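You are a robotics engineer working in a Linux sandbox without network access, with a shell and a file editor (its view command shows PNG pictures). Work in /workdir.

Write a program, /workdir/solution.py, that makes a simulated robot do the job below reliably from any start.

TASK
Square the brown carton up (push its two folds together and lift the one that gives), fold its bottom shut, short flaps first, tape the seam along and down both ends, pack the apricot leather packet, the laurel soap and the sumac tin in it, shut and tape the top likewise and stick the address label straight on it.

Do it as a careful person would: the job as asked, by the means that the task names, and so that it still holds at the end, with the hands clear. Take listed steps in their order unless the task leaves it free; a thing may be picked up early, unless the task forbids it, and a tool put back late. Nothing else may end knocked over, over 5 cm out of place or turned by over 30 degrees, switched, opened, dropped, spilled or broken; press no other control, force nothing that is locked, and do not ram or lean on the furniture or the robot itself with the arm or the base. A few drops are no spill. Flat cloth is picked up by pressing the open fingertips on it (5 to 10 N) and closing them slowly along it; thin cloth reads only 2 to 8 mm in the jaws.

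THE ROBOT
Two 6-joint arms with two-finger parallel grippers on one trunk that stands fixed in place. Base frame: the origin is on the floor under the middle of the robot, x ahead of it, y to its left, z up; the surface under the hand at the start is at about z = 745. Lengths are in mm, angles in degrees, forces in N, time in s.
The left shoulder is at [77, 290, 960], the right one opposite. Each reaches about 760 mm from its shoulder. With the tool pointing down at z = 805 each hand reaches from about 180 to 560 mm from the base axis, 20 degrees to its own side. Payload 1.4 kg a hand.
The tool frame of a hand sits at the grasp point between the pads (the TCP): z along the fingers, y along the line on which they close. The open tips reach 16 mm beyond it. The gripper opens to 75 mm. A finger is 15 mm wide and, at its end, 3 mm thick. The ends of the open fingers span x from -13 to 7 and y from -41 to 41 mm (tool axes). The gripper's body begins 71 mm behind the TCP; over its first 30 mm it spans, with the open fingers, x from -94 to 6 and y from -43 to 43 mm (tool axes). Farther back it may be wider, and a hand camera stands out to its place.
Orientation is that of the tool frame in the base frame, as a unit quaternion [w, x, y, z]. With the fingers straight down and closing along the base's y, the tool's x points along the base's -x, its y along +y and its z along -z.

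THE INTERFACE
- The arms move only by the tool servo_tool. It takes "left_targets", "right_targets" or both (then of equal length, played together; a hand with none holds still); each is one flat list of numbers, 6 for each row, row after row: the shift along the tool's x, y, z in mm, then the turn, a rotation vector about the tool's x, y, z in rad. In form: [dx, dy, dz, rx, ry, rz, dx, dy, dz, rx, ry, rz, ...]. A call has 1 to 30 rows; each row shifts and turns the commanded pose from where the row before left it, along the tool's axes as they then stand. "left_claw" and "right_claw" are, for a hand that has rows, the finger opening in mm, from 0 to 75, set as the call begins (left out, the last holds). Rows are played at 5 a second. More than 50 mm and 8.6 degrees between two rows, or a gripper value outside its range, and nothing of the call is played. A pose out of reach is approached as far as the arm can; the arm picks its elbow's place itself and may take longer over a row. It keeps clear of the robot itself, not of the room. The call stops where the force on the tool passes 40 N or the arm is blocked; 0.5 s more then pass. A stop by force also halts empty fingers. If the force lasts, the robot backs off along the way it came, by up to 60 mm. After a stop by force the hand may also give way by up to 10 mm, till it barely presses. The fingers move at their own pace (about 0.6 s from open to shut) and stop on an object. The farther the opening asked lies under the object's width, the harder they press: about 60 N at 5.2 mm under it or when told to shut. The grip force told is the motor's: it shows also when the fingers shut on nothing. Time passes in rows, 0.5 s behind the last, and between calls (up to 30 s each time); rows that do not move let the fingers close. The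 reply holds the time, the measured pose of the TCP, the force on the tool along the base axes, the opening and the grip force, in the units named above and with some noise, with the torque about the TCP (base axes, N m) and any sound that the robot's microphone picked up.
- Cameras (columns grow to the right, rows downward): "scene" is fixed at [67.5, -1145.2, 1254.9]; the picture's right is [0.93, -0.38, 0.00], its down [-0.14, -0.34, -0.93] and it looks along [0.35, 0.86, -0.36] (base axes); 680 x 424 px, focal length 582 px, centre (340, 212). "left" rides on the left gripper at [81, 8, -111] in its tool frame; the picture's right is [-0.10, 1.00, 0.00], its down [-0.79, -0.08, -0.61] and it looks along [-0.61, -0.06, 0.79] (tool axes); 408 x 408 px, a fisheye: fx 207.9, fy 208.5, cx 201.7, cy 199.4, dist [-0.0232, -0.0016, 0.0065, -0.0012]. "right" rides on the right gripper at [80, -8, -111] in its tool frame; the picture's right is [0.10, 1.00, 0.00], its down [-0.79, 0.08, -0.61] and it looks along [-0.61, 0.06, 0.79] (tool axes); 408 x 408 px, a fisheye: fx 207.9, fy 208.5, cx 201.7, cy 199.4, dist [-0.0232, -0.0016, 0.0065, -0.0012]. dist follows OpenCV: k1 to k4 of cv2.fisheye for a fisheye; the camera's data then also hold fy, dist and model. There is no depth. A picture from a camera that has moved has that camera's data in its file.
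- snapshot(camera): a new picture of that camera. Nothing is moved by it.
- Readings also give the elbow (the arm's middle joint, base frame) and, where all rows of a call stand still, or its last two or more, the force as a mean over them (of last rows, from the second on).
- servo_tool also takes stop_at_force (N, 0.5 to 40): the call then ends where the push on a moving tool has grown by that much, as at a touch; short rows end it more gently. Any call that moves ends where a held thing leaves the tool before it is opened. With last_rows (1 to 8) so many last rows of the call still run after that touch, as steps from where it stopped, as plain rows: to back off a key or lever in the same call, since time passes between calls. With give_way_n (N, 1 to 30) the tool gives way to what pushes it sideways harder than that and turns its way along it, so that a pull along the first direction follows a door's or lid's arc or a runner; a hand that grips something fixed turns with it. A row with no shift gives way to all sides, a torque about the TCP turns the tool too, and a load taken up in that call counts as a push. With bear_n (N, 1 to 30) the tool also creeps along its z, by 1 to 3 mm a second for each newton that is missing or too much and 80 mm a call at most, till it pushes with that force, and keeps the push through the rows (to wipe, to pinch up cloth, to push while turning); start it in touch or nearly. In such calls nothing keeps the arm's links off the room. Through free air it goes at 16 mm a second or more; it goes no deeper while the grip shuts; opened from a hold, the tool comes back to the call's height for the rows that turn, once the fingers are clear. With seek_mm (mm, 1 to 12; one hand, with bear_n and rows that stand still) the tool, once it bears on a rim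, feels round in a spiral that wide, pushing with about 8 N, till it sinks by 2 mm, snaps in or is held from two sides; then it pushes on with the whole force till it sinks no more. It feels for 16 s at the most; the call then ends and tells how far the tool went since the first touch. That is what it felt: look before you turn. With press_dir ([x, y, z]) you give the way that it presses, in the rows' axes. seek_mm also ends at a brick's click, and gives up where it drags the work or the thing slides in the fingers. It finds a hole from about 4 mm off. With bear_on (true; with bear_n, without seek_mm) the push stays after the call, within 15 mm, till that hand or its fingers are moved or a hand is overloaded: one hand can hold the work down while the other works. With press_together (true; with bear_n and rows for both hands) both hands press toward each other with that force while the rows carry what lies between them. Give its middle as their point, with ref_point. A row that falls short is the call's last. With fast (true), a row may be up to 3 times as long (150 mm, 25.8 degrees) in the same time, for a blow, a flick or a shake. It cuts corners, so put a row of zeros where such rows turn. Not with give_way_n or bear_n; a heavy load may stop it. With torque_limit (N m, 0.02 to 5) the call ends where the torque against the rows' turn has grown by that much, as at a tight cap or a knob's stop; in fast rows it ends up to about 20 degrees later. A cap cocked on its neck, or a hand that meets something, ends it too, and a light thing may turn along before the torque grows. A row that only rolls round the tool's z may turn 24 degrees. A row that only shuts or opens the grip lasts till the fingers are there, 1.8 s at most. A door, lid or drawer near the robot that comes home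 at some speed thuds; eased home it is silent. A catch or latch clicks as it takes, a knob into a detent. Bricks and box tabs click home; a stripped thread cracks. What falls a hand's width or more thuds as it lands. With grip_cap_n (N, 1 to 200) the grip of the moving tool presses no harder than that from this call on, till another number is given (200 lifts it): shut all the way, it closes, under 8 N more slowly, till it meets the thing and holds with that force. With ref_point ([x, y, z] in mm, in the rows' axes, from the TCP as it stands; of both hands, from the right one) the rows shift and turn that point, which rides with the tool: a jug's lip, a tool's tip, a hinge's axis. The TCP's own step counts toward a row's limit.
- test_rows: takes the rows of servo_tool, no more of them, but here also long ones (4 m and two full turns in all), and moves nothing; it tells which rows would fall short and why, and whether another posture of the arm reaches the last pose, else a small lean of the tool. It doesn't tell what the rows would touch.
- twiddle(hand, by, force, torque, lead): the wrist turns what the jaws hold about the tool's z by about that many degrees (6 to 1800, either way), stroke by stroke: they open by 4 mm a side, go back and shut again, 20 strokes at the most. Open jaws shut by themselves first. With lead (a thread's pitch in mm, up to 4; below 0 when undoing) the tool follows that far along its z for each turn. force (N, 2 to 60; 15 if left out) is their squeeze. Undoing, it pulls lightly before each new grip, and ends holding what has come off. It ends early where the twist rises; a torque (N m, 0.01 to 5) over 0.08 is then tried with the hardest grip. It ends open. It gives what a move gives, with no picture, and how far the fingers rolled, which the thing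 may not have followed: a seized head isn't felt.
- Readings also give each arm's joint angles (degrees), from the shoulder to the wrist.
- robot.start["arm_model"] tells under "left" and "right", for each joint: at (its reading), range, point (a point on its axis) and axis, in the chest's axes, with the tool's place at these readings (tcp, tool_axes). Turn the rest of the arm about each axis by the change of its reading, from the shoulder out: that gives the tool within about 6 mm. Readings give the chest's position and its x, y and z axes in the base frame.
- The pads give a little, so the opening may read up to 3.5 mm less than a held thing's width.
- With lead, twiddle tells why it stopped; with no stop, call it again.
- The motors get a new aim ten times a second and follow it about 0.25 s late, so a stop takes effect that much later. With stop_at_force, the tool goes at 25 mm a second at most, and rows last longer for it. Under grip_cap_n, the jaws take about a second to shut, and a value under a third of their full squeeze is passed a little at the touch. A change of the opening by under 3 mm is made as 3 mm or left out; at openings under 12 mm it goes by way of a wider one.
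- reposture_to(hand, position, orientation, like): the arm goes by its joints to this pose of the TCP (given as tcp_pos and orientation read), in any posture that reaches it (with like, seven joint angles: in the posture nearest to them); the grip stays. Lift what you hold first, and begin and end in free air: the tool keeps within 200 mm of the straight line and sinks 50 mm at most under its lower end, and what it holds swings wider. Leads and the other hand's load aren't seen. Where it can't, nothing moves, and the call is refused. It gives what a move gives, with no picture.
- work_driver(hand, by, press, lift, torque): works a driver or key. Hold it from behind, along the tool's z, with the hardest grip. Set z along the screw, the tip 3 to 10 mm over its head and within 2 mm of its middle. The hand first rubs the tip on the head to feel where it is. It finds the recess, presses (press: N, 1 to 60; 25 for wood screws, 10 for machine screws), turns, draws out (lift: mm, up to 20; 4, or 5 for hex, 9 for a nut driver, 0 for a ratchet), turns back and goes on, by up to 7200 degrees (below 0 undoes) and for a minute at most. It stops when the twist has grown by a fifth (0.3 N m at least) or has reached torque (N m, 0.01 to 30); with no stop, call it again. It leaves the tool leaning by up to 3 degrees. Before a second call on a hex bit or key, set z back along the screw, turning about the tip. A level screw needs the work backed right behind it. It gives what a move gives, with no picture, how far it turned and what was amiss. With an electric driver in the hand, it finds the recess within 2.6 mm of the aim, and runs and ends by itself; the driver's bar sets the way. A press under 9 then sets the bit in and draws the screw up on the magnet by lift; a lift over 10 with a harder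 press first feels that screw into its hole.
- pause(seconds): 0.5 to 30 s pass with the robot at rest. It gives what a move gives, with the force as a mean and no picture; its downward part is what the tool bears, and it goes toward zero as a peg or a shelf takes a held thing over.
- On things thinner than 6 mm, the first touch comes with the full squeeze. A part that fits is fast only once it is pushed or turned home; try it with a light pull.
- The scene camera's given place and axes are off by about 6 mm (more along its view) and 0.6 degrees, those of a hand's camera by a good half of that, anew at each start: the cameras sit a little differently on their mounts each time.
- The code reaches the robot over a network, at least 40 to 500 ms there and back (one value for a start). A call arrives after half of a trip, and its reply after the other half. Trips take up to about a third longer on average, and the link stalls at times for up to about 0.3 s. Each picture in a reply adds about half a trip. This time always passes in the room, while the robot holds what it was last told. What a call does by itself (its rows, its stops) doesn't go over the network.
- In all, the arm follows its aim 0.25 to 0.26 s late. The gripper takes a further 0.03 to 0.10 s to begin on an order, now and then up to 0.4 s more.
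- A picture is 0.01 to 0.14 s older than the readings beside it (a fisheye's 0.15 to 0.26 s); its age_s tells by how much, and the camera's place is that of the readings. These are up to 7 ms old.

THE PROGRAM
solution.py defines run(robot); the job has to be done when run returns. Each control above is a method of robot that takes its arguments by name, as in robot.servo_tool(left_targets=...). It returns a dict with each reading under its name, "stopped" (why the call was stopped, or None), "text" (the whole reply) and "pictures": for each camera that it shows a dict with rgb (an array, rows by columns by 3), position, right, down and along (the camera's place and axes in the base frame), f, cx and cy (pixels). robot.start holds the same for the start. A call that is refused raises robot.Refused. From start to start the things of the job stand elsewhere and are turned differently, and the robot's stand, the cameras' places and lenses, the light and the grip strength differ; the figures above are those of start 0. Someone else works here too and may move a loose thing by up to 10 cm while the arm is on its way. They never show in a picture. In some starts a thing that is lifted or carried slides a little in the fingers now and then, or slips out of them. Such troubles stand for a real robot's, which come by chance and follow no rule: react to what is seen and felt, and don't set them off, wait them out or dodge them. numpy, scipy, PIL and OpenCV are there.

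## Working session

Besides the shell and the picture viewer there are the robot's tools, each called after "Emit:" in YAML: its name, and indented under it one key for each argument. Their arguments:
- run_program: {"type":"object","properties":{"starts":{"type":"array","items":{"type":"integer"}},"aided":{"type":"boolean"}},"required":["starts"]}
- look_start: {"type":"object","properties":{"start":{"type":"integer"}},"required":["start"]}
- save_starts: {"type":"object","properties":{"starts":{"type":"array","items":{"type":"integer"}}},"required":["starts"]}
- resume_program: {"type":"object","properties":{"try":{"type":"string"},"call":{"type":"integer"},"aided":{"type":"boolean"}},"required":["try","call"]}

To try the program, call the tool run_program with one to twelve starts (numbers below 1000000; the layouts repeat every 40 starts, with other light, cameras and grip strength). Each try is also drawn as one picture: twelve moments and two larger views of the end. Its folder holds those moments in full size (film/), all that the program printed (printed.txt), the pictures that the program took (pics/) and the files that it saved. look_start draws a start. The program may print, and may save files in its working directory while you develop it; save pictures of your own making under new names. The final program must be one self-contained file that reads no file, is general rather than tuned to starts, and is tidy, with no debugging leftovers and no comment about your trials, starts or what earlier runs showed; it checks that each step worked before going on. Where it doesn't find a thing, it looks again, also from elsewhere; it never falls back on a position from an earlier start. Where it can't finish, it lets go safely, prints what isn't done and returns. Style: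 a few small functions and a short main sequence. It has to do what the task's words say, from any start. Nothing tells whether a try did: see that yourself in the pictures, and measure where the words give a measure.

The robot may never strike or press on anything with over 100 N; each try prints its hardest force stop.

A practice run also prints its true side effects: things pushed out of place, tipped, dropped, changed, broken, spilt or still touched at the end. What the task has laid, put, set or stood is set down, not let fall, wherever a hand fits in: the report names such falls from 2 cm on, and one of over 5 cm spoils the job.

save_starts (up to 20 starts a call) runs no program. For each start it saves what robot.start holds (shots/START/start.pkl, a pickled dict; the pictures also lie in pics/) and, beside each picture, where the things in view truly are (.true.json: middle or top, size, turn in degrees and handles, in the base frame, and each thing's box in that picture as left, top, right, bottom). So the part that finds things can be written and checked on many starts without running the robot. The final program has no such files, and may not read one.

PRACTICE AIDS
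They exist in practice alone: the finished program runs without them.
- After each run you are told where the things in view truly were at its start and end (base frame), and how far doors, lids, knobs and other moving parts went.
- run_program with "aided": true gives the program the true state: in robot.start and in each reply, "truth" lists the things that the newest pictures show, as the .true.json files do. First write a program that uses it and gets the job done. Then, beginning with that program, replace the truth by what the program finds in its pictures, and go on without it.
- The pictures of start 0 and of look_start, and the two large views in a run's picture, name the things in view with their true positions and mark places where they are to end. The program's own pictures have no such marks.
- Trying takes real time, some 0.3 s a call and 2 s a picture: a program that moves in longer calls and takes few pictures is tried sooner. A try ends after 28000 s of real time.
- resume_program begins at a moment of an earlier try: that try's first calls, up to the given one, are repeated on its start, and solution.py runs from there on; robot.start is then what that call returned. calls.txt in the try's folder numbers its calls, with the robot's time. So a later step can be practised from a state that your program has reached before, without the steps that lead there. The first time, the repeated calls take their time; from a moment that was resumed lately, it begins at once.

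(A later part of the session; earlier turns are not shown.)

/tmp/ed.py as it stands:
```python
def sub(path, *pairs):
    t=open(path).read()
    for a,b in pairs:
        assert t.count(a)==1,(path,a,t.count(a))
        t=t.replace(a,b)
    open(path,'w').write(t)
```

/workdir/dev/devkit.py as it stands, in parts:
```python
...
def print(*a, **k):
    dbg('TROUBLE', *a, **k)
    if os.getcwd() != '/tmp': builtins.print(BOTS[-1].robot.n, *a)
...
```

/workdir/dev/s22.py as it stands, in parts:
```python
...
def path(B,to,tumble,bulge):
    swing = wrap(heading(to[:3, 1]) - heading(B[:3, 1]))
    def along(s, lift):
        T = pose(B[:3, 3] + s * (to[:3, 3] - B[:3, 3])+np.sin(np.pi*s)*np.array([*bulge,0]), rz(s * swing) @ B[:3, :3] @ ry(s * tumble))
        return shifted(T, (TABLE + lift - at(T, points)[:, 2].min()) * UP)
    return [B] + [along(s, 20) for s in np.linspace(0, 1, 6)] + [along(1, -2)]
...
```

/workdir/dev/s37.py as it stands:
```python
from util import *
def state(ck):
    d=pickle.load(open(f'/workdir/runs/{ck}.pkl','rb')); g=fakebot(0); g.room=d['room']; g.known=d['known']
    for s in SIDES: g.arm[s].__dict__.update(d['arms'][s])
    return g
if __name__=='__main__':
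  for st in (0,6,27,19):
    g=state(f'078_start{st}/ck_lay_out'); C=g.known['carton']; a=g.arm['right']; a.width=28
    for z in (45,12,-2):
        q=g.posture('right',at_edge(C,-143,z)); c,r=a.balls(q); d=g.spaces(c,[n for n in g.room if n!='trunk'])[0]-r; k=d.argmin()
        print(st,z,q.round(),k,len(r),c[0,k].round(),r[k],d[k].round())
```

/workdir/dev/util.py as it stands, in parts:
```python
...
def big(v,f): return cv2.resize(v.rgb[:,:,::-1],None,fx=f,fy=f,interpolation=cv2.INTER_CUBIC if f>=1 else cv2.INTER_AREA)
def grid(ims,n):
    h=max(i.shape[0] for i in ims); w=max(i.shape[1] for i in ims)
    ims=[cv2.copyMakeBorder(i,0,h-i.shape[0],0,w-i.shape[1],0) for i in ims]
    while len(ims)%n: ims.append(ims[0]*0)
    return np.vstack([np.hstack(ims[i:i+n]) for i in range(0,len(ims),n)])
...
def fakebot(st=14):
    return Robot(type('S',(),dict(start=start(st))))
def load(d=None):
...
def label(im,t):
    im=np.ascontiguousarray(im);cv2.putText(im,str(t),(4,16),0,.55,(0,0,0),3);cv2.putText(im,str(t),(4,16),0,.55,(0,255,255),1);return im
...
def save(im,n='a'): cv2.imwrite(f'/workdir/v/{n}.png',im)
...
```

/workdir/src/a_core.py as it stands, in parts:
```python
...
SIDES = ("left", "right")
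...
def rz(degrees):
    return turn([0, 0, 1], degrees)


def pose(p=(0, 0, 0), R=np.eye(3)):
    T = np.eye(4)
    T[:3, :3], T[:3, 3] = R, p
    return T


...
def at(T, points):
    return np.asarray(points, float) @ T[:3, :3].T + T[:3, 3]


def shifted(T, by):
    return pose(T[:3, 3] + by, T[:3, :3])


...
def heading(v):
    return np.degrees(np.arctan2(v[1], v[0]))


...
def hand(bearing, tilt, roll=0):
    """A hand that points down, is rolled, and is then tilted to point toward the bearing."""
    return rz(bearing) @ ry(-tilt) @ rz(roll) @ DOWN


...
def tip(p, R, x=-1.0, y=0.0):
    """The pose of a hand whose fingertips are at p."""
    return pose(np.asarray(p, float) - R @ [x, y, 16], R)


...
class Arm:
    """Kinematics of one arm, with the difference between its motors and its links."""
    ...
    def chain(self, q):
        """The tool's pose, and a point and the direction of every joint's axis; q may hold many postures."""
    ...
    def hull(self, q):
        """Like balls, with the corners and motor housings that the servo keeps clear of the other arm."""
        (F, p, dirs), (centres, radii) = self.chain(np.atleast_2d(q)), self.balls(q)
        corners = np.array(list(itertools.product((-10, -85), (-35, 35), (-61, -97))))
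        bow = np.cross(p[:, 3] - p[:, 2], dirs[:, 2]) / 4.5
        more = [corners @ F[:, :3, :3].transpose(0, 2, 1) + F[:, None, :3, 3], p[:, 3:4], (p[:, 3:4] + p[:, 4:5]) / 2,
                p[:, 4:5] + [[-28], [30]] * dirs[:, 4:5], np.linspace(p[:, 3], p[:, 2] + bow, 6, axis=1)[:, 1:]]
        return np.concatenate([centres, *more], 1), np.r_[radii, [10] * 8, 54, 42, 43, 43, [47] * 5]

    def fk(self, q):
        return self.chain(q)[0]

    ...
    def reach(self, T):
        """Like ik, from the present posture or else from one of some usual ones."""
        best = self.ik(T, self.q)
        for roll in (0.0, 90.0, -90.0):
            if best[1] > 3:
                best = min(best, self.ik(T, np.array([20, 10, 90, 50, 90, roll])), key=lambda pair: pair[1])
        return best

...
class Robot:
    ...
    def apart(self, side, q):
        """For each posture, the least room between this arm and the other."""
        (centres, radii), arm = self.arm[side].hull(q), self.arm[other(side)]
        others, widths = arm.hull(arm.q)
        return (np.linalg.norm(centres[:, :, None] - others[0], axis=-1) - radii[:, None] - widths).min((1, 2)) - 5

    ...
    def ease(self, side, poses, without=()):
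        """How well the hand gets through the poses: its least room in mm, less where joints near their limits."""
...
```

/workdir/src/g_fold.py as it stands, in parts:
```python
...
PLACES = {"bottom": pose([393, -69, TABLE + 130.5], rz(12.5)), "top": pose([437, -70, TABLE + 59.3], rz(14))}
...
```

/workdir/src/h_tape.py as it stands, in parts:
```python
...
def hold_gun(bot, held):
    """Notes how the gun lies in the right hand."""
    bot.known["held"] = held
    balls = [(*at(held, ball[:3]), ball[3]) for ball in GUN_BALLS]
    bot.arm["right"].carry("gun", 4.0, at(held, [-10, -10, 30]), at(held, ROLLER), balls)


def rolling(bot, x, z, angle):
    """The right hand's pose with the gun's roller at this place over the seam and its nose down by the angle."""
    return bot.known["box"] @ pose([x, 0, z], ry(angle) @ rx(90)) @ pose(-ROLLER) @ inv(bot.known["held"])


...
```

```bash
cd /workdir; cat src/g_fold.py; sed -n 165,180p runs/085_start51/dev.txt | cut -c1-250; sed -n 208,226p runs/085_start51/dev.txt | cut -c1-250
```

```text
# ---------------------------------------------------------------- standing the carton up and folding its flaps

# Where the carton stands while its bottom is shut, and from then on.
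PLACES = {"bottom": pose([393, -69, TABLE + 130.5], rz(12.5)), "top": pose([437, -70, TABLE + 59.3], rz(14))}


def pinch(F, skew, depth, along=0.0, camera=-1):
    """The pose of a hand that holds the flap F from above; its camera is on this side, its tips lean the other way."""
    z = ry(camera * skew) @ -UP
    return F @ tip([along, -BOARD / 2, depth], axes(z, [camera, 0, 0]))


def note_box(bot, B, upper, lower=None, corner=None):
    known = bot.known
    known.update(box=B, upper=np.array(upper, float), lower=known["lower"] if lower is None else lower,
                 corner=known["corner"] if corner is None else corner)
    bot.room["carton"] = panels(B, known["upper"], known["lower"], known["corner"])


def box_state(bot):
    return [bot.known[key] for key in ("box", "upper", "lower", "corner")]


def doubt(bot):
    """Remembers the carton's present state as one that it may still be in after the next move."""
    B, upper, lower, corner = box_state(bot)
    bot.known["maybe"].append((B, upper.copy(), lower, corner))


def see_box(bot, bend=6, favour=0.01):
    """Measures where the carton stands, how square it is and how its upper flaps stand; returns the pictures.

    Of the states that it may be in, the one that fits best is taken, with a favour for the one that is expected.
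    If none fits well, it is sought round about.
    """
    def measure(B, upper, lower, corner):
        def state(x):
            return moved(B, x), upper + x[5:] * (list(upper) != SHUT), lower, corner + x[4]

        x, quality = fit(views, lambda x: faces(*state(x)), (8, 8, 4, 2, 4, *[bend] * 4))
        return quality, state(x)

    views = look_round(bot, at(bot.known["box"], [0, 0, 50]))
    states = [box_state(bot), *bot.known["maybe"]]
    found = [measure(*state) for state in states]
    if max(quality for quality, _ in found) < 0.39 + 0.03 * bot.tries:
        found += [measure(search(views, B, faces(np.eye(4), *shape))[0], *shape) for B, *shape in states]
    qualities = [quality + favour * (k % len(states) == 0) for k, (quality, _) in enumerate(found)]
    dbg("box", np.round(qualities, 3).tolist())
    if max(qualities) < 0.31:
        raise Trouble("the carton is not to be seen")
    note_box(bot, *found[np.argmax(qualities)][1])
    bot.known["maybe"] = []
    return views


def stand_up(bot):
    """Takes the carton by its bent flap and stands it on its top flaps, bottom up."""
    def holding(B, sag=0):
        return pinch(flap(B, "left", bent - sag, corner), 38, 38)

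    if "box" not in bot.known:
        note_box(bot, tube(bot.known["carton"], bot.known["corner"]), (0, 0, bot.known["bent"], 0), (0, 0, 0, 0))
    (start, (_, _, bent, _), _, corner), end = box_state(bot), PLACES["bottom"]
    if start[2, 2] > 0.5:
        return
    bot.meet(back(holding(start), 70), REST, (50, None))
    bot.move(left=holding(start), speed=60)
    if bot.grip("left", 0, 6, grip_cap_n=30) < 1.5:
        raise Trouble("the bent flap is not between the fingers")
    bot.arm["left"].carry("carton", 0.8, at(inv(holding(start)), start[:3, 3]))
    doubt(bot)
    note_box(bot, end, bot.known["upper"])
    way, turns = [], [heading(B[:3, 0]) for B in (start, end)]
    for s in np.linspace(0, 1, 9):
        B = pose(blend(start, end, s)[:3, 3] + np.sin(np.pi * s) * np.array([-40, 60, 0]),
                 rz(turns[0] + s ** 1.5 * (turns[1] - turns[0])) @ rx(90 - 90 * s))
        B[2, 3] = TABLE + 30 + np.abs(B[2, :3]) @ [114, 79, 131]
        way.append(holding(B, 4 * s))
    bot.move(left=way, speed=100, spin=25, hold=3)
    bot.move(left=shifted(holding(end, 2), 3 * UP), speed=30)
    bot.arm["left"].carry()
    bot.move(left=shifted(holding(end), 2 * UP), hold=2)
    bot.grip("left", 40, grip_cap_n=200)
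    bot.move(left=back(holding(end), 60))
    see_box(bot)
    if bot.known["box"][2, 2] < 0.5:
        raise Trouble("the carton does not stand")


def hold_flap(bot, name, skew, camera, along=0, outward=0):
    """Pinches an upper flap with the left hand, and bends it outward by this angle at least."""
    B, upper, _, corner = box_state(bot)
    angle = upper[WALLS.index(name)]
    grip = pinch(flap(B, name, min(angle, -outward) if outward else angle, corner), skew, 41, along, camera)
    if bot.arm["left"].thing != name:
        let_go(bot, "left")
        bot.meet(back(grip, 60), REST, (40, None))
        bot.move(left=grip, speed=60)
        if bot.grip("left", 0, 5) < 1.5:
            raise Trouble(f"the {name} flap is not between the fingers")
        bot.arm["left"].carry(name)


def let_go(bot, side, width=34, away=60):
    """Opens a hand that holds something, and draws it back."""
    arm = bot.arm[side]
    if arm.thing:
        arm.carry()
        bot.move(**{side: arm.goal, side + "_push": 0 * UP})
        bot.grip(side, max(width, min(arm.width + 16, 75)), grip_cap_n=200)
        bot.move(**{side: back(arm.goal, away)})


def centre_box(bot):
    """Slides the standing carton back to its working place by a long flap, if it has strayed from there."""
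    B, upper, lower, _ = box_state(bot)
    place = PLACES["top" if lower[0] > 45 else "bottom"]
    far, askew = gap(B, shifted(place, (B - place)[2, 3] * UP))
    if (far > 25 or askew > 9) and list(upper) != SHUT:
        dbg("centre", B[:3, 3], heading(B[:3, 0]))
        hold_flap(bot, *(("left", 20, -1) if upper[2] < 15 else ("right", 20, 1)))
        to = pose([*place[:2, 3], B[2, 3]], place[:3, :3])
        bot.move(left=to @ inv(B) @ bot.arm["left"].goal, speed=30, spin=10, hold=3)
        note_box(bot, to, upper)
        let_go(bot, "left")
        see_box(bot)


def error(arm):
    """How far the point where the hand pushes lies from where it is meant to be."""
    return at(arm.true(), arm.contact) - at(arm.goal, arm.contact)


def bend(bot, side, name, turns, play=0):
    """Pushes a flap inward while the other hand holds the carton, keeps it there till it has set, and lets it back.

    The turns are the hand's bearing, tilt and roll at the start, half way and at the end. A short flap is pushed with
    shut fingers and folded far enough to spring back to level; a long one is pushed with one finger's pad.
    """
    def touch(angle):
        R = B[:3, :3] @ hand(*(np.interp(angle, [0, to / 2, to], values) for values in zip(*turns)))
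        slack = play * np.clip((100 - angle) / 20, -1, 1) * np.clip(angle / 15, 0, 1) * B[:3, 0]
        return shifted(touching(flap(B, name, angle, corner), R, 56, 9 * short, finger, opening), give + slack)

    def press(angle, aside=0):
        """Tells by how many degrees the flap lags, and by how far the finger has slid toward the flap's edge."""
        F = flap(B, name, angle - np.clip(lag, 0, 20), corner)
        force = np.interp(angle - start, [0, 22, 90, 155], [0, 4.6, 4.6, 3.6]) * (1 if short else 1.5)
        inward = np.interp(angle, [-10, 15, 50], [0, 1.5 if short else 3, 0])
        push = F[:3, :3] @ [aside, -force - more, outward - inward]
        if holder.thing:
            holder.contact = at(inv(holder.goal), at(touch(angle), pusher.contact))
        bot.move(**{side: touch(angle), side + "_push": push, other(side): holder.goal,
                    other(side) + "_push": -push * [0.8, 0.8, 0]}, speed=45)
        moved_by = error(holder) * [1, 1, 0] - give
        give[:] += 0.7 * moved_by
        give[:] *= 14 / max(np.linalg.norm(give), 14)
        _, behind, beyond = (error(pusher) - moved_by) @ flap(B, name, angle, corner)[:3, :3]
        dbg(f"{angle:.0f}:{behind:.0f}/{beyond:.0f}", end=" ")
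        if abs(beyond) > 32 or np.linalg.norm(moved_by) > 24:
            raise Trouble(f"the finger has slid off the {name} flap")
        return behind, beyond

    (B, upper, _, corner), k, give = box_state(bot), WALLS.index(name), np.zeros(3)
    pusher, holder, start = bot.arm[side], bot.arm[other(side)], upper[k]
    short, to, opening, finger = (True, 166 - 8 * k, 0, 0) if k < 2 else (False, 90, 50, 1 if side == "left" else -1)
    doubt(bot)
    pusher.carry(contact=(-1, finger * opening / 2, 14))
    bot.go(side, back(touch(start - 10), 35), opening)
    bot.move(**{side: touch(start - 10)}, speed=60)
    angle, lag, more, outward, asides = start - 5, 0, 0, 0, itertools.cycle((2.5, -2.5, 4, -4))
    for _ in range(26):
        last, angle = angle, min(to, angle + 15 - np.clip(lag - 3, 0, 15))
        lag, slid = press(angle, next(asides) if angle < last + 6 and angle < to else 0)
        if angle > 20 and abs(lag) < 12:
            upper[k] = max(upper[k], 0.6 * angle)
        more = np.clip(more + 0.1 * lag, 0 if angle < 100 else -1.5, 4)
        outward = np.clip(outward - 0.1 * slid * (angle > 35), -2.5, 2.5)
        if last == to and abs(lag) < 12:
            break
    else:
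        raise Trouble(f"the {name} flap does not fold")
    bot.robot.pause(seconds=25)
    upper[k] = 0.6 * to
    note_box(bot, B, upper)
    way = [touch(angle) for angle in np.linspace(to, 0.6 * to - 12, 5)]
    bot.move(**{side: way[1], other(side): holder.goal}, left_push=0 * UP, right_push=0 * UP, speed=60)
    bot.move(**{side: way[2:] + [shifted(way[-1], 25 * UP)]}, speed=80)
    pusher.carry()
    snap(bot, "free")


def fold_short(bot):
    """Folds the two short flaps in, and looks that they stay down."""
    centre_box(bot)
    if bot.known["upper"][0] < 80:
        hold_flap(bot, "near", 46, 1, 12)
        bend(bot, "right", "far", [(8, 48, -4), (13, 19, 0), (0, 30, 0)])
    if bot.known["upper"][1] < 80:
        hold_flap(bot, "left", 20, -1, 65, 8)
        bend(bot, "right", "near", [(43, 19, -43), (27, 22, -27), (51, 13, -51)], play=4)
    let_go(bot, "left")
    see_box(bot, bend=10)
    if bot.known["upper"][:2].min() < 80:
        raise Trouble("a short flap still stands up")


def backstop(B):
    """The right hand's pose with its fingertips against the carton's right wall."""
    return tip(at(B, [0, -84, 43]), B[:3, :3] @ hand(90, 46))


def fold_long(bot):
    """Folds the two long flaps over the short ones; they spring back half way."""
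    centre_box(bot)
    if bot.known["upper"][3] < 40:
        hold_flap(bot, "left", 20, -1, 65)
        bend(bot, "right", "right", [(55, 40, -52)] * 3)
        let_go(bot, "left")
    if bot.known["upper"][2] < 40:
        B = bot.known["box"]
        clear = shifted(backstop(B), -25 * B[:3, 1])
        bot.arm["right"].carry(contact=(-6, 0, 14))
        bot.go("right", clear, 70)
        bot.move(right=backstop(B), speed=50)
        bend(bot, "left", "left", [(-55, 40, 52)] * 3)
        bot.move(right=clear)
        bot.arm["right"].carry()
    see_box(bot, bend=10)
    if bot.known["upper"][2:].min() < 40:
        raise Trouble("a long flap still stands up")
      soap[442 -31 767]y17t4 C[ 465 -139  802]y-165t90 Lt-2 acket[448 -98 762]y-165t0 c tin[501 -16 765]y126t0
11:-4/-3 26:-16/-9 41:-2/-6 56:-4/1 71:-7/1 86:-7/1 101:-5/-0 116:-3/-2 131:-1/-1 146:-1/-1 161:0/-1 166:3/2 166:1/2 557 free l [511. -60. 802.] e[-2. -3. -3.] a1 P[-0.5  0.4  0.9] w3 r [476. -71. 902.] e[ 1. -1. -1.] a0 P[ 0.2  0.3 -0.6] w0
      soap[440 -32 767]y17t4 C[ 464 -139  802]y-165t90 Lt97 Rt0 acket[447 -99 762]y-164t0 c tin[500 -16 765]y126t0
11:3/-9 25:2/-7 40:1/-11 55:-3/-4 70:-3/-2 85:-2/-3 100:7/-3 111:-5/1 126:-5/3 141:-5/3 156:-3/3 158:-2/3 158:-3/3 587 free l [353. -81. 810.] e[ 4. -3.  1.] a1 P[-0.2 -0.1 -0.7] w3 r [376. -73. 908.] e[1. 1. 0.] a0 P[ 0.6  0.5 -2. ] w0
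      soap[442 -31 766]y19t4 Bt-9 C[ 467 -140  802]y-164t90 Rt95 acket[451 -96 762]y-163t0 c tin[501 -12 765]y127t0
box [0.49, 0.422, 0.451]
checkpoint 13_fold_short at call 599
599  l [ 359.   12. 1035.] e[2. 0. 3.] a0 P[ 0.2 -0.3 -0.8] w34 r [ 339. -117. 1031.] e[ 2.  1. -1.] a0 P[-0.2 -0.1  0.1] w0
      soap[441 -30 766]y19t4 Bt-1 C[ 467 -138  802]y-164t90 acket[451 -95 762]y-163t0 c tin[500 -10 765]y128t0
11:3/-8 26:5/-9 39:10/-10 47:5/-8 60:-1/-8 75:-3/-10 90:-1/-11 90:-0/-11 619 free l [431. -81. 862.] e[-2.  3. -4.] a1 P[ 0.4 -0.7 -0.6] w3 r [426. -95. 951.] e[-1.  0. -1.] a0 P[-0.3 -0.5  0.4] w50
      soap[442 -26 766]y19t4 Bt1 C[ 466 -135  802]y-165t90 Ft53 acket[451 -91 762]y-163t0 c tin[501  -7 765]y127t0
11:1/-8 26:4/-9 40:3/-9 55:-2/-9 70:-3/-11 85:-3/-9 90:0/-10 90:0/-9 640 free l [405. -37. 951.] e[-1.  2. -1.] a0 P[ 0.3 -0.4 -0.6] w50 r [ 451. -144.  851.] e[-1.  1.  2.] a0 P[-0.1 -0.5  0.4] w71
      soap[442 -27 766]y19t4 Bt53 C[ 468 -136  802]y-164t90 Ft50 acket[452 -92 762]y-163t0 c tin[501  -7 765]y128t0
box [0.5, 0.379, 0.447]
checkpoint 14_fold_long at call 651
651  l [ 357.   12. 1034.] e[-0.  0.  3.] a0 P[ 0.7 -0.4 -1. ] w50 r [ 337. -118. 1029.] e[ 0.  1. -2.] a0 P[-0.6 -0.8  1.7] w71
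slid [-0.5 -0.3]
slid [-0.4  0.3]
779 [138   4  73] [135.1  -0.3   2.7] [0.2 0.  0. ]
780 [138   4  73] [138.5  -0.3   3.2] [-0.1 -0.   0.2]
781 [126   4  76] [130.3   0.5   2.7] [-2.5 -0.4  0.5]
782 [126   4  76] [129.3   0.4   3.6] [-2.8 -0.6  0.9]
  call 783 heard: rip
783 [126.3   4.   76. ] [129.1   2.    4.3] [-6.  -0.6  0.8]
784 [126.3   4.   76. ] [127.9   1.4   1.3] [-6.4 -1.2  1.8]
  call 785 heard: rip
785 [126.3  26.   72. ] [124.9   1.1  20.4] [-6.  -0.8  1.1]
786 [126.3  26.   72. ] [125.1   1.   26.3] [-6.1 -0.9  1.3]
  call 787 heard: rip
787 [126.3  46.   68. ] [124.6  -0.6  40.8] [-6.4 -1.1  1.6]
788 [126.3  46.   68. ] [124.3  -0.7  44.2] [-6.6 -1.3  1.9]
789 far l [352. -86. 863.] e[-3. -0.  1.] a0 P[  2.7   0.6 -22.8] w74 r [549. -36. 851.] e[-3.  2. -6.] a1 P[-6.1 -3.   1.9] w22
     e gun[ 555  -36 1001]y20t91
790 [129.3  52.   65. ] [126.8  -2.8  49.1] [-1.1 -0.1  0.1]
791 [131.3  76.   64. ] [128.7   0.3  77.5] [ 0.6  0.3 -0.9]
```

```bash
cd /workdir/dev; cat > s42.py <<'E'
from s37 import *
import re
for d in sorted(glob.glob('/workdir/runs/08[2-5]_start*')):
    run=d.split('/')[-1]
    try: V,arms,log=load(run)
    except Exception as e: continue
    L={n:r for n,_,r in log}
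    ns=[int(l.split()[0]) for l in open(d+'/dev.txt') if re.match(r'\d+ \[126 +4 +76\]',l)]
    ns=[n for n in ns if n+1 not in ns]
    if run=='085_start51': ns+=[679,730]
    g=fakebot(0); g.arm=arms; out=[]
    for n in ns:
        for s in SIDES:
            a=arms[s]; a.q=np.array(L[n][s+'_joint angles'])[Arm.JOINTS]+a.offset; a.width=L[n][s+'_grip_width']; a.load=[]
        (c,r),(c2,r2)=arms['right'].hull(arms['right'].q),arms['left'].hull(arms['left'].q)
        D=np.linalg.norm(c[0][:,None]-c2[0],axis=-1)-r[:,None]-r2; i,j=np.unravel_index(D.argmin(),D.shape)
        T=arms['left'].fk(arms['left'].q); TR=arms['right'].fk(arms['right'].q)
        out.append(f"{n}: apart {D.min():.0f} ({i},{j}) at {c[0,i].round()} L{T[:2,3].round()} R{TR[:3,3].round()}")
    print(run,*out,sep='  ')
E
python3 s42.py
```

```text
082_start0
082_start12  250: apart 26 (30,47) at [ 296. -244. 1165.] L[302. -97.] R[ 494.  -36. 1085.]
082_start13  267: apart 34 (30,47) at [ 291. -247. 1170.] L[299. -91.] R[ 493.  -40. 1079.]
082_start14  268: apart 39 (30,47) at [ 290. -246. 1172.] L[307. -86.] R[ 496.  -38. 1084.]
082_start18
082_start2  264: apart 35 (30,47) at [ 295. -244. 1167.] L[307. -86.] R[ 497.  -34. 1082.]  571: apart 34 (30,47) at [ 340. -235. 1108.] L[349. -82.] R[ 536.  -28. 1010.]
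082_start23
082_start3
082_start31  270: apart 35 (30,47) at [ 288. -247. 1171.] L[302. -93.] R[ 493.  -38. 1078.]
082_start7
084_start0  284: apart 43 (29,47) at [ 323. -233. 1187.] L[300. -79.] R[ 493.  -34. 1083.]  384: apart 54 (30,47) at [ 282. -252. 1177.] L[291. -75.] R[ 494.  -46. 1079.]  484: apart 46 (30,47) at [ 288. -252. 1174.] L[294. -83.] R[ 496.  -51. 1083.]  582: apart 46 (30,47) at [ 285. -258. 1176.] L[295. -87.] R[ 495.  -57. 1079.]
084_start1  307: apart 37 (30,47) at [ 287. -245. 1172.] L[304. -88.] R[ 492.  -35. 1083.]  405: apart 39 (30,47) at [ 292. -249. 1168.] L[296. -85.] R[ 495.  -42. 1078.]  507: apart 38 (30,47) at [ 295. -251. 1166.] L[299. -88.] R[ 496.  -47. 1077.]  604: apart 33 (30,47) at [ 296. -252. 1166.] L[301. -95.] R[ 499.  -51. 1077.]
084_start12  288: apart 32 (30,47) at [ 301. -245. 1160.] L[304. -94.] R[ 500.  -37. 1085.]  386: apart 40 (30,47) at [ 300. -251. 1162.] L[297. -88.] R[ 503.  -48. 1080.]  758: apart 31 (30,47) at [ 339. -236. 1108.] L[343. -91.] R[ 540.  -30. 1005.]
084_start14  275: apart 45 (29,47) at [ 323. -238. 1187.] L[301. -82.] R[ 491.  -38. 1085.]  606: apart 47 (29,47) at [ 370. -228. 1128.] L[347. -79.] R[ 537.  -29. 1005.]
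084_start18  289: apart 30 (30,47) at [ 304. -248. 1158.] L[311. -96.] R[ 505.  -45. 1080.]  387: apart 34 (30,47) at [ 304. -250. 1158.] L[301. -92.] R[ 504.  -49. 1075.]  487: apart 32 (30,47) at [ 305. -252. 1158.] L[303. -94.] R[ 506.  -52. 1078.]  588: apart 31 (30,47) at [ 309. -255. 1154.] L[305. -99.] R[ 507.  -59. 1076.]
084_start23  284: apart 35 (30,47) at [ 290. -246. 1169.] L[306. -90.] R[ 493.  -37. 1078.]  384: apart 41 (30,47) at [ 297. -250. 1164.] L[300. -84.] R[ 499.  -47. 1077.]  482: apart 21 (30,47) at [ 308. -234. 1151.] L[299. -87.] R[ 492.  -23. 1074.]
084_start3  287: apart 34 (30,47) at [ 287. -246. 1172.] L[303. -90.] R[ 495.  -37. 1084.]  385: apart 41 (30,47) at [ 295. -250. 1167.] L[297. -84.] R[ 497.  -46. 1080.]  483: apart 40 (30,47) at [ 292. -253. 1169.] L[297. -89.] R[ 499.  -51. 1079.]  582: apart 38 (30,47) at [ 298. -256. 1165.] L[298. -93.] R[ 502.  -57. 1078.]
084_start37
084_start39  307: apart 40 (29,47) at [ 322. -239. 1187.] L[304. -88.] R[ 490.  -40. 1080.]  644: apart 31 (30,47) at [ 348. -239. 1097.] L[350. -87.] R[ 541.  -38. 1003.]
084_start7  285: apart 36 (30,47) at [ 285. -249. 1175.] L[303. -94.] R[ 491.  -41. 1081.]  619: apart 47 (29,47) at [ 371. -228. 1126.] L[349. -79.] R[ 536.  -29. 1010.]
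084_start8  305: apart 36 (30,47) at [ 283. -249. 1177.] L[297. -94.] R[ 489.  -43. 1081.]  405: apart 42 (30,47) at [ 286. -253. 1174.] L[292. -88.] R[ 491.  -51. 1075.]  503: apart 39 (30,47) at [ 292. -257. 1171.] L[294. -94.] R[ 495.  -59. 1073.]  850: apart 31 (30,47) at [ 350. -232. 1092.] L[353. -81.] R[ 541.  -26. 1007.]
084_start9  323: apart 36 (30,47) at [ 289. -247. 1174.] L[305. -89.] R[ 496.  -39. 1080.]  421: apart 44 (30,47) at [ 291. -252. 1173.] L[297. -83.] R[ 499.  -50. 1080.]  519: apart 39 (30,47) at [ 297. -253. 1169.] L[297. -90.] R[ 503.  -54. 1073.]  619: apart 36 (30,47) at [ 300. -256. 1167.] L[301. -95.] R[ 502.  -58. 1078.]
085_start41  309: apart 32 (30,47) at [ 290. -242. 1170.] L[303. -88.] R[ 489.  -33. 1087.]  639: apart 34 (30,47) at [ 344. -236. 1101.] L[350. -84.] R[ 540.  -31. 1010.]
085_start49
085_start50  357: apart 37 (30,47) at [ 284. -247. 1175.] L[298. -91.] R[ 492.  -38. 1080.]  684: apart 29 (30,47) at [ 346. -239. 1098.] L[349. -92.] R[ 544.  -37. 1003.]
085_start51  347: apart 36 (30,47) at [ 294. -248. 1171.] L[304. -91.] R[ 499.  -43. 1084.]  782: apart 33 (30,47) at [ 341. -236. 1109.] L[345. -86.] R[ 536.  -30. 1009.]  679: apart 32 (30,47) at [ 345. -240. 1104.] L[348. -92.] R[ 548.  -42. 1004.]  730: apart 29 (30,47) at [ 343. -236. 1106.] L[349. -90.] R[542. -34. 999.]
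085_start53  291: apart 36 (30,47) at [ 291. -247. 1171.] L[298. -89.] R[ 492.  -38. 1084.]  621: apart 32 (30,47) at [ 343. -233. 1103.] L[347. -84.] R[ 538.  -25. 1008.]
085_start61
085_start66
085_start73  298: apart 32 (30,47) at [ 286. -248. 1175.] L[303. -96.] R[ 492.  -41. 1083.]  631: apart 39 (30,47) at [ 332. -239. 1119.] L[341. -88.] R[ 533.  -33. 1006.]
085_start75
085_start77
085_start78  297: apart 38 (30,47) at [ 295. -248. 1167.] L[305. -90.] R[ 502.  -44. 1075.]  645: apart 33 (30,47) at [ 334. -227. 1116.] L[345. -84.] R[ 534.  -18. 1020.]
085_start79  317: apart 39 (30,47) at [ 285. -248. 1176.] L[303. -88.] R[ 488.  -40. 1083.]  643: apart 31 (30,47) at [ 339. -236. 1110.] L[349. -87.] R[ 531.  -31. 1005.]
```

```bash
cd /workdir/dev; cat > s42.py <<'E'
from s37 import *
V,arms,log=load('085_start51')
L={n:r for n,_,r in log}
for n in (675,677,678,679,729,730,780,781):
    if 'left_joint angles' not in L[n]: continue
    for s in SIDES:
        a=arms[s]; a.q=np.array(L[n][s+'_joint angles'])[Arm.JOINTS]+a.offset; a.width=L[n][s+'_grip_width']; a.load=[]
    (c,r),(c2,r2)=arms['right'].hull(arms['right'].q),arms['left'].hull(arms['left'].q)
    D=np.linalg.norm(c[0][:,None]-c2[0],axis=-1)-r[:,None]-r2; i,j=np.unravel_index(D.argmin(),D.shape)
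    print(n,round(D.min()),i,j,c[0,i].round(),c2[0,j].round(),'qL',arms['left'].q.round(),'qR',arms['right'].q.round(),'FL',L[n]['left_wrist_force'],'FR',L[n]['right_wrist_force'])
print(arms['left'].chain(arms['left'].q)[1].round()); print(arms['right'].chain(arms['right'].q)[1].round())
print(L[679]['text'][-600:])
ims=[label(big(v,1.4),v.n) for v in V if v.n in (680,731,789) and v.arm is None]
save(grid(ims,2))
E
python3 s42.py
```

```text
675 40 29 47 [ 361. -227. 1134.] [ 331. -134. 1068.] qL [ 58.  36.  83.  39. 112.  44.] qR [14. 51. 51. 55. 38. 88.] FL [-0.9, 1.7, 22.4] FR [-3.3, 0.8, -5.0]
677 35 30 47 [ 338. -238. 1113.] [ 331. -134. 1068.] qL [ 58.  36.  83.  39. 112.  44.] qR [13. 58. 36. 70. 38. 88.] FL [-1.6, 1.5, 22.8] FR [-11.1, -1.2, -6.7]
678 33 30 47 [ 341. -237. 1109.] [ 331. -134. 1068.] qL [ 58.  36.  83.  39. 112.  44.] qR [13. 59. 34. 71. 38. 88.] FL [-1.7, 1.0, 23.0] FR [-3.7, -1.2, -4.4]
679 32 30 47 [ 345. -240. 1104.] [ 331. -134. 1082.] qL [ 58.  35.  82.  39. 113.  44.] qR [12. 61. 29. 76. 42. 88.] FL [0.9, -2.1, 5.0] FR [-0.8, -1.0, -4.0]
729 34 30 47 [ 337. -238. 1113.] [ 334. -134. 1069.] qL [ 58.  37.  82.  40. 112.  44.] qR [13. 58. 38. 69. 38. 87.] FL [0.4, -0.2, 23.3] FR [-10.1, -0.4, -7.7]
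730 29 30 47 [ 343. -236. 1106.] [ 335. -134. 1078.] qL [ 58.  36.  81.  40. 113.  44.] qR [13. 60. 32. 74. 42. 87.] FL [3.1, -6.3, 5.6] FR [6.7, -0.1, -1.2]
780 37 30 47 [ 336. -237. 1116.] [ 334. -132. 1068.] qL [ 58.  36.  83.  39. 112.  44.] qR [13. 57. 38. 69. 39. 87.] FL [0.2, -1.1, 23.6] FR [-3.7, -0.4, -5.2]
781 32 30 47 [ 341. -235. 1109.] [ 333. -133. 1068.] qL [ 58.  36.  83.  39. 112.  44.] qR [13. 59. 33. 74. 39. 87.] FL [-2.2, -0.9, 23.2] FR [6.0, 3.0, -2.9]
[[  60.  300.  925.]
 [  71.  283.  966.]
 [ 154.  150. 1178.]
 [ 284.  -55. 1112.]
 [ 318. -109. 1057.]
 [ 316.  -81. 1012.]]
[[  60. -300.  925.]
 [  79. -295.  966.]
 [ 301. -244. 1100.]
 [ 542. -189. 1149.]
 [ 596. -176. 1086.]
 [ 557. -157. 1056.]]
_joint angles: [12.7, 60.5, 0.0, 29.1, 73.0, 43.5, 89.1]
right_elbow: [303.8, -245.0, 1090.1]
left joints allow a turn about the tool's z of: [30.0, -70.0]
right joints allow a turn about the tool's z of: [20.0, 0.0]
the right forearm leant on something, up to 24 N
chest position: [-0.1, -0.0, 960.1]
chest axes: [[1.0, 0.0, 0.0], [0.0, 1.0, 0.0], [0.0, 0.0, 1.0]]
heard: rip
stops so far: 1, the hardest at 62 N
stopped in row 3 (left hand): the force on the tool passed its limit at 62 N (the readings are from after the stop) (forearm on the other arm); the commanded pose is now the measured one
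```

View /workdir/v/a.png

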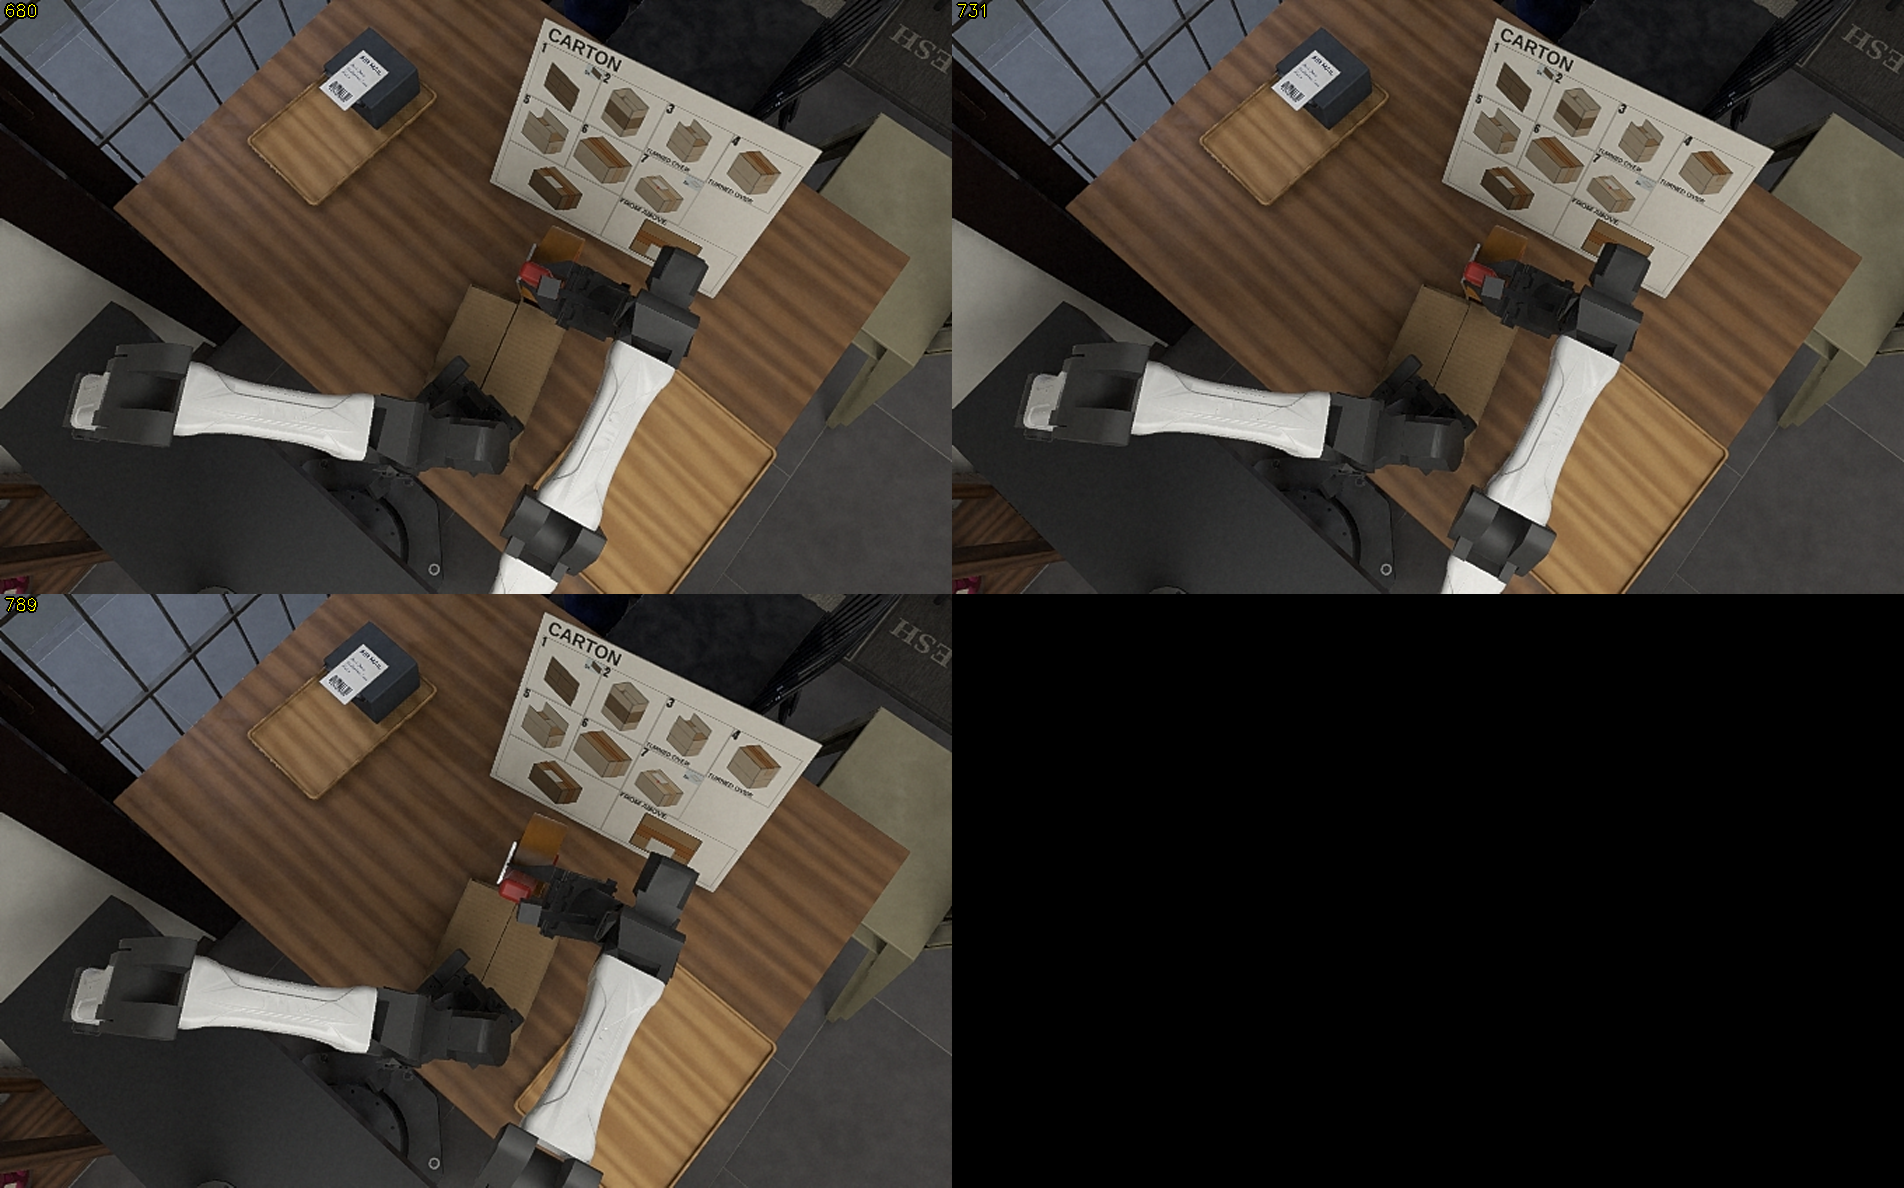

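```bash
cd /workdir/dev; python3 - <<'E'
import sys; sys.path.insert(0,'/tmp')
from ed import sub
sub('/workdir/src/a_core.py',
('''                p[:, 4:5] + [[-28], [30]] * dirs[:, 4:5], np.linspace(p[:, 3], p[:, 2] + bow, 6, axis=1)[:, 1:]]
        return np.concatenate([centres, *more], 1), np.r_[radii, [10] * 8, 54, 42, 43, 43, [47] * 5]
''','''                p[:, 4:5] + [[-28], [30]] * dirs[:, 4:5], np.linspace(p[:, 3], p[:, 2] + bow, 6, axis=1)[:, 1:],
                p[:, 2:3] + [[-20], [20]] * dirs[:, 2:3]]
        return np.concatenate([centres, *more], 1), np.r_[radii, [10] * 8, 54, 42, 43, 43, [47] * 5, 50, 50]
'''))
E
cat > s42.py <<'E'
from s37 import *
g=state('085_start51/ck_15_tape'); 
hold_gun(g,g.known['held']); g.arm['right'].width=22; g.arm['left'].width=75
for nm,B in (('51',state('085_start51/ck_14_fold_long').known['box']),('top',PLACES['top']),('top+8',shifted(PLACES['top']@pose(R=rz(8)),[10,-15,0])),('bottom',PLACES['bottom']),('bot+8',shifted(PLACES['bottom']@pose(R=rz(8)),[10,-15,0]))):
    g.known['box']=B; print(nm,B[:3,3].round(),round(heading(B[:3,0])))
    for x,b,t in ((-78,-25,31),(-78,-35,31),(-76,-40,31),(-76,-40,36),(-74,-45,33),(-70,-50,33),(-70,-50,38)):
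        out=[]
        for z in (125,60):
            T=tip(at(B,[x,0,z]),B[:3,:3]@hand(b,t),x=4); q,miss=g.arm['left'].reach(T); out.append(round(g.ease('left',[T],('carton','right','table'))))
        g.arm['left'].q=q; a=[]
        for p in ((160,10,66),(138,4,73),(126,4,76),(124,46,68),(128,76,64),(100,72,65),(75,70,65),(47,70,66)):
            qr,miss=g.arm['right'].reach(rolling(g,*p)); a.append(round(g.apart('right',qr)[0]))
        print('  ',x,b,t,'ease',out,q.round(),'apart',a)
E
python3 s42.py
```

```text
51 [429. -65. 802.] 16
   -78 -25 31 ease [103, 53] [ 57.  37.  82.  39. 113.  44.] apart [35, 11, 3, 57, 71, 51, 28, 4]
   -78 -35 31 ease [107, 58] [ 57.  34.  86.  34. 108.  33.] apart [42, 20, 12, 62, 72, 49, 25, 1]
   -76 -40 31 ease [111, 64] [ 56.  34.  88.  31. 106.  28.] apart [46, 26, 19, 64, 68, 45, 21, -3]
   -76 -40 36 ease [98, 54] [ 57.  30.  95.  23. 109.  28.] apart [48, 28, 21, 73, 85, 61, 38, 15]
   -74 -45 33 ease [110, 67] [ 55.  32.  92.  26. 104.  23.] apart [54, 34, 27, 71, 71, 47, 23, 1]
   -70 -50 33 ease [117, 76] [ 54.  31.  93.  25. 101.  17.] apart [59, 42, 35, 67, 63, 40, 17, -3]
   -70 -50 38 ease [105, 68] [ 55.  28. 100.  16. 103.  17.] apart [66, 47, 41, 79, 79, 57, 35, 14]
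top [437. -70. 804.] 14
   -78 -25 31 ease [104, 61] [ 57.  37.  81.  39. 112.  41.] apart [37, 15, 6, 58, 71, 49, 26, 2]
   -78 -35 31 ease [114, 68] [ 56.  35.  85.  34. 107.  31.] apart [44, 24, 16, 62, 70, 47, 23, -1]
   -76 -40 31 ease [118, 74] [ 55.  35.  86.  32. 104.  25.] apart [48, 31, 23, 65, 66, 43, 19, -5]
   -76 -40 36 ease [106, 64] [ 56.  31.  93.  23. 107.  25.] apart [52, 32, 26, 76, 83, 59, 36, 13]
   -74 -45 33 ease [118, 77] [ 55.  33.  90.  27. 103.  20.] apart [57, 38, 31, 72, 69, 45, 22, 0]
   -70 -50 33 ease [125, 87] [53. 32. 91. 25. 99. 15.] apart [61, 47, 40, 65, 61, 38, 16, -4]
   -70 -50 38 ease [114, 79] [ 54.  29.  98.  16. 101.  14.] apart [70, 52, 46, 77, 77, 55, 33, 12]
top+8 [447. -85. 804.] 22
   -78 -25 31 ease [68, 70] [ 57.  47.  64.  50. 115.  50.] apart [-12, -17, -25, -20, 13, 48, 34, 11]
   -78 -35 31 ease [91, 73] [ 57.  44.  70.  43. 111.  39.] apart [-4, -9, -14, -11, 19, 52, 31, 7]
   -76 -40 31 ease [100, 78] [ 56.  43.  72.  40. 109.  34.] apart [2, -2, -6, -4, 25, 51, 27, 3]
   -76 -40 36 ease [109, 68] [ 57.  39.  80.  32. 112.  34.] apart [-2, -5, -7, -6, 20, 58, 43, 19]
   -74 -45 33 ease [120, 80] [ 56.  40.  77.  34. 107.  28.] apart [8, 4, 1, 3, 29, 52, 28, 5]
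   -70 -50 33 ease [122, 89] [ 55.  39.  79.  32. 104.  23.] apart [17, 13, 10, 12, 38, 45, 22, 0]
   -70 -50 38 ease [115, 80] [ 56.  36.  87.  23. 107.  22.] apart [17, 14, 13, 14, 37, 61, 38, 18]
bottom [393. -69. 876.] 12
   -78 -25 31 ease [59, 99] [ 61.  29.  77.  52. 113.  44.] apart [36, 19, 13, 50, 60, 52, 28, 5]
   -78 -35 31 ease [77, 101] [ 60.  26.  82.  46. 108.  34.] apart [44, 29, 24, 56, 65, 50, 25, 1]
   -76 -40 31 ease [84, 104] [ 60.  26.  83.  44. 106.  28.] apart [49, 36, 31, 60, 69, 45, 21, -2]
   -76 -40 36 ease [109, 91] [ 61.  22.  90.  37. 109.  28.] apart [53, 38, 34, 69, 78, 62, 38, 15]
   -74 -45 33 ease [100, 101] [ 59.  23.  87.  39. 104.  23.] apart [58, 44, 39, 67, 71, 47, 24, 1]
   -70 -50 33 ease [105, 106] [ 58.  23.  88.  38. 101.  17.] apart [62, 53, 48, 67, 64, 40, 18, -3]
   -70 -50 38 ease [131, 94] [ 59.  19.  96.  29. 103.  17.] apart [72, 58, 54, 79, 79, 57, 35, 15]
bot+8 [403. -84. 876.] 20
   -78 -25 31 ease [18, 76] [ 62.  39.  61.  62. 116.  53.] apart [-24, -19, -20, -11, 2, 33, 37, 14]
   -78 -35 31 ease [46, 98] [ 61.  36.  67.  55. 112.  42.] apart [-13, -9, -9, -2, 10, 38, 34, 10]
   -76 -40 31 ease [57, 105] [ 61.  34.  70.  52. 110.  37.] apart [-6, -4, -4, 5, 17, 43, 29, 5]
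   -76 -40 36 ease [84, 92] [ 62.  30.  77.  44. 113.  36.] apart [-6, 4, 7, 3, 14, 42, 45, 22]
   -74 -45 33 ease [77, 103] [ 60.  31.  75.  46. 109.  31.] apart [2, 6, 6, 12, 23, 49, 31, 8]
   -70 -50 33 ease [85, 107] [ 59.  30.  77.  43. 106.  26.] apart [11, 12, 12, 21, 32, 48, 24, 2]
   -70 -50 38 ease [113, 94] [ 60.  26.  85.  35. 108.  25.] apart [15, 20, 15, 23, 33, 60, 40, 18]
```

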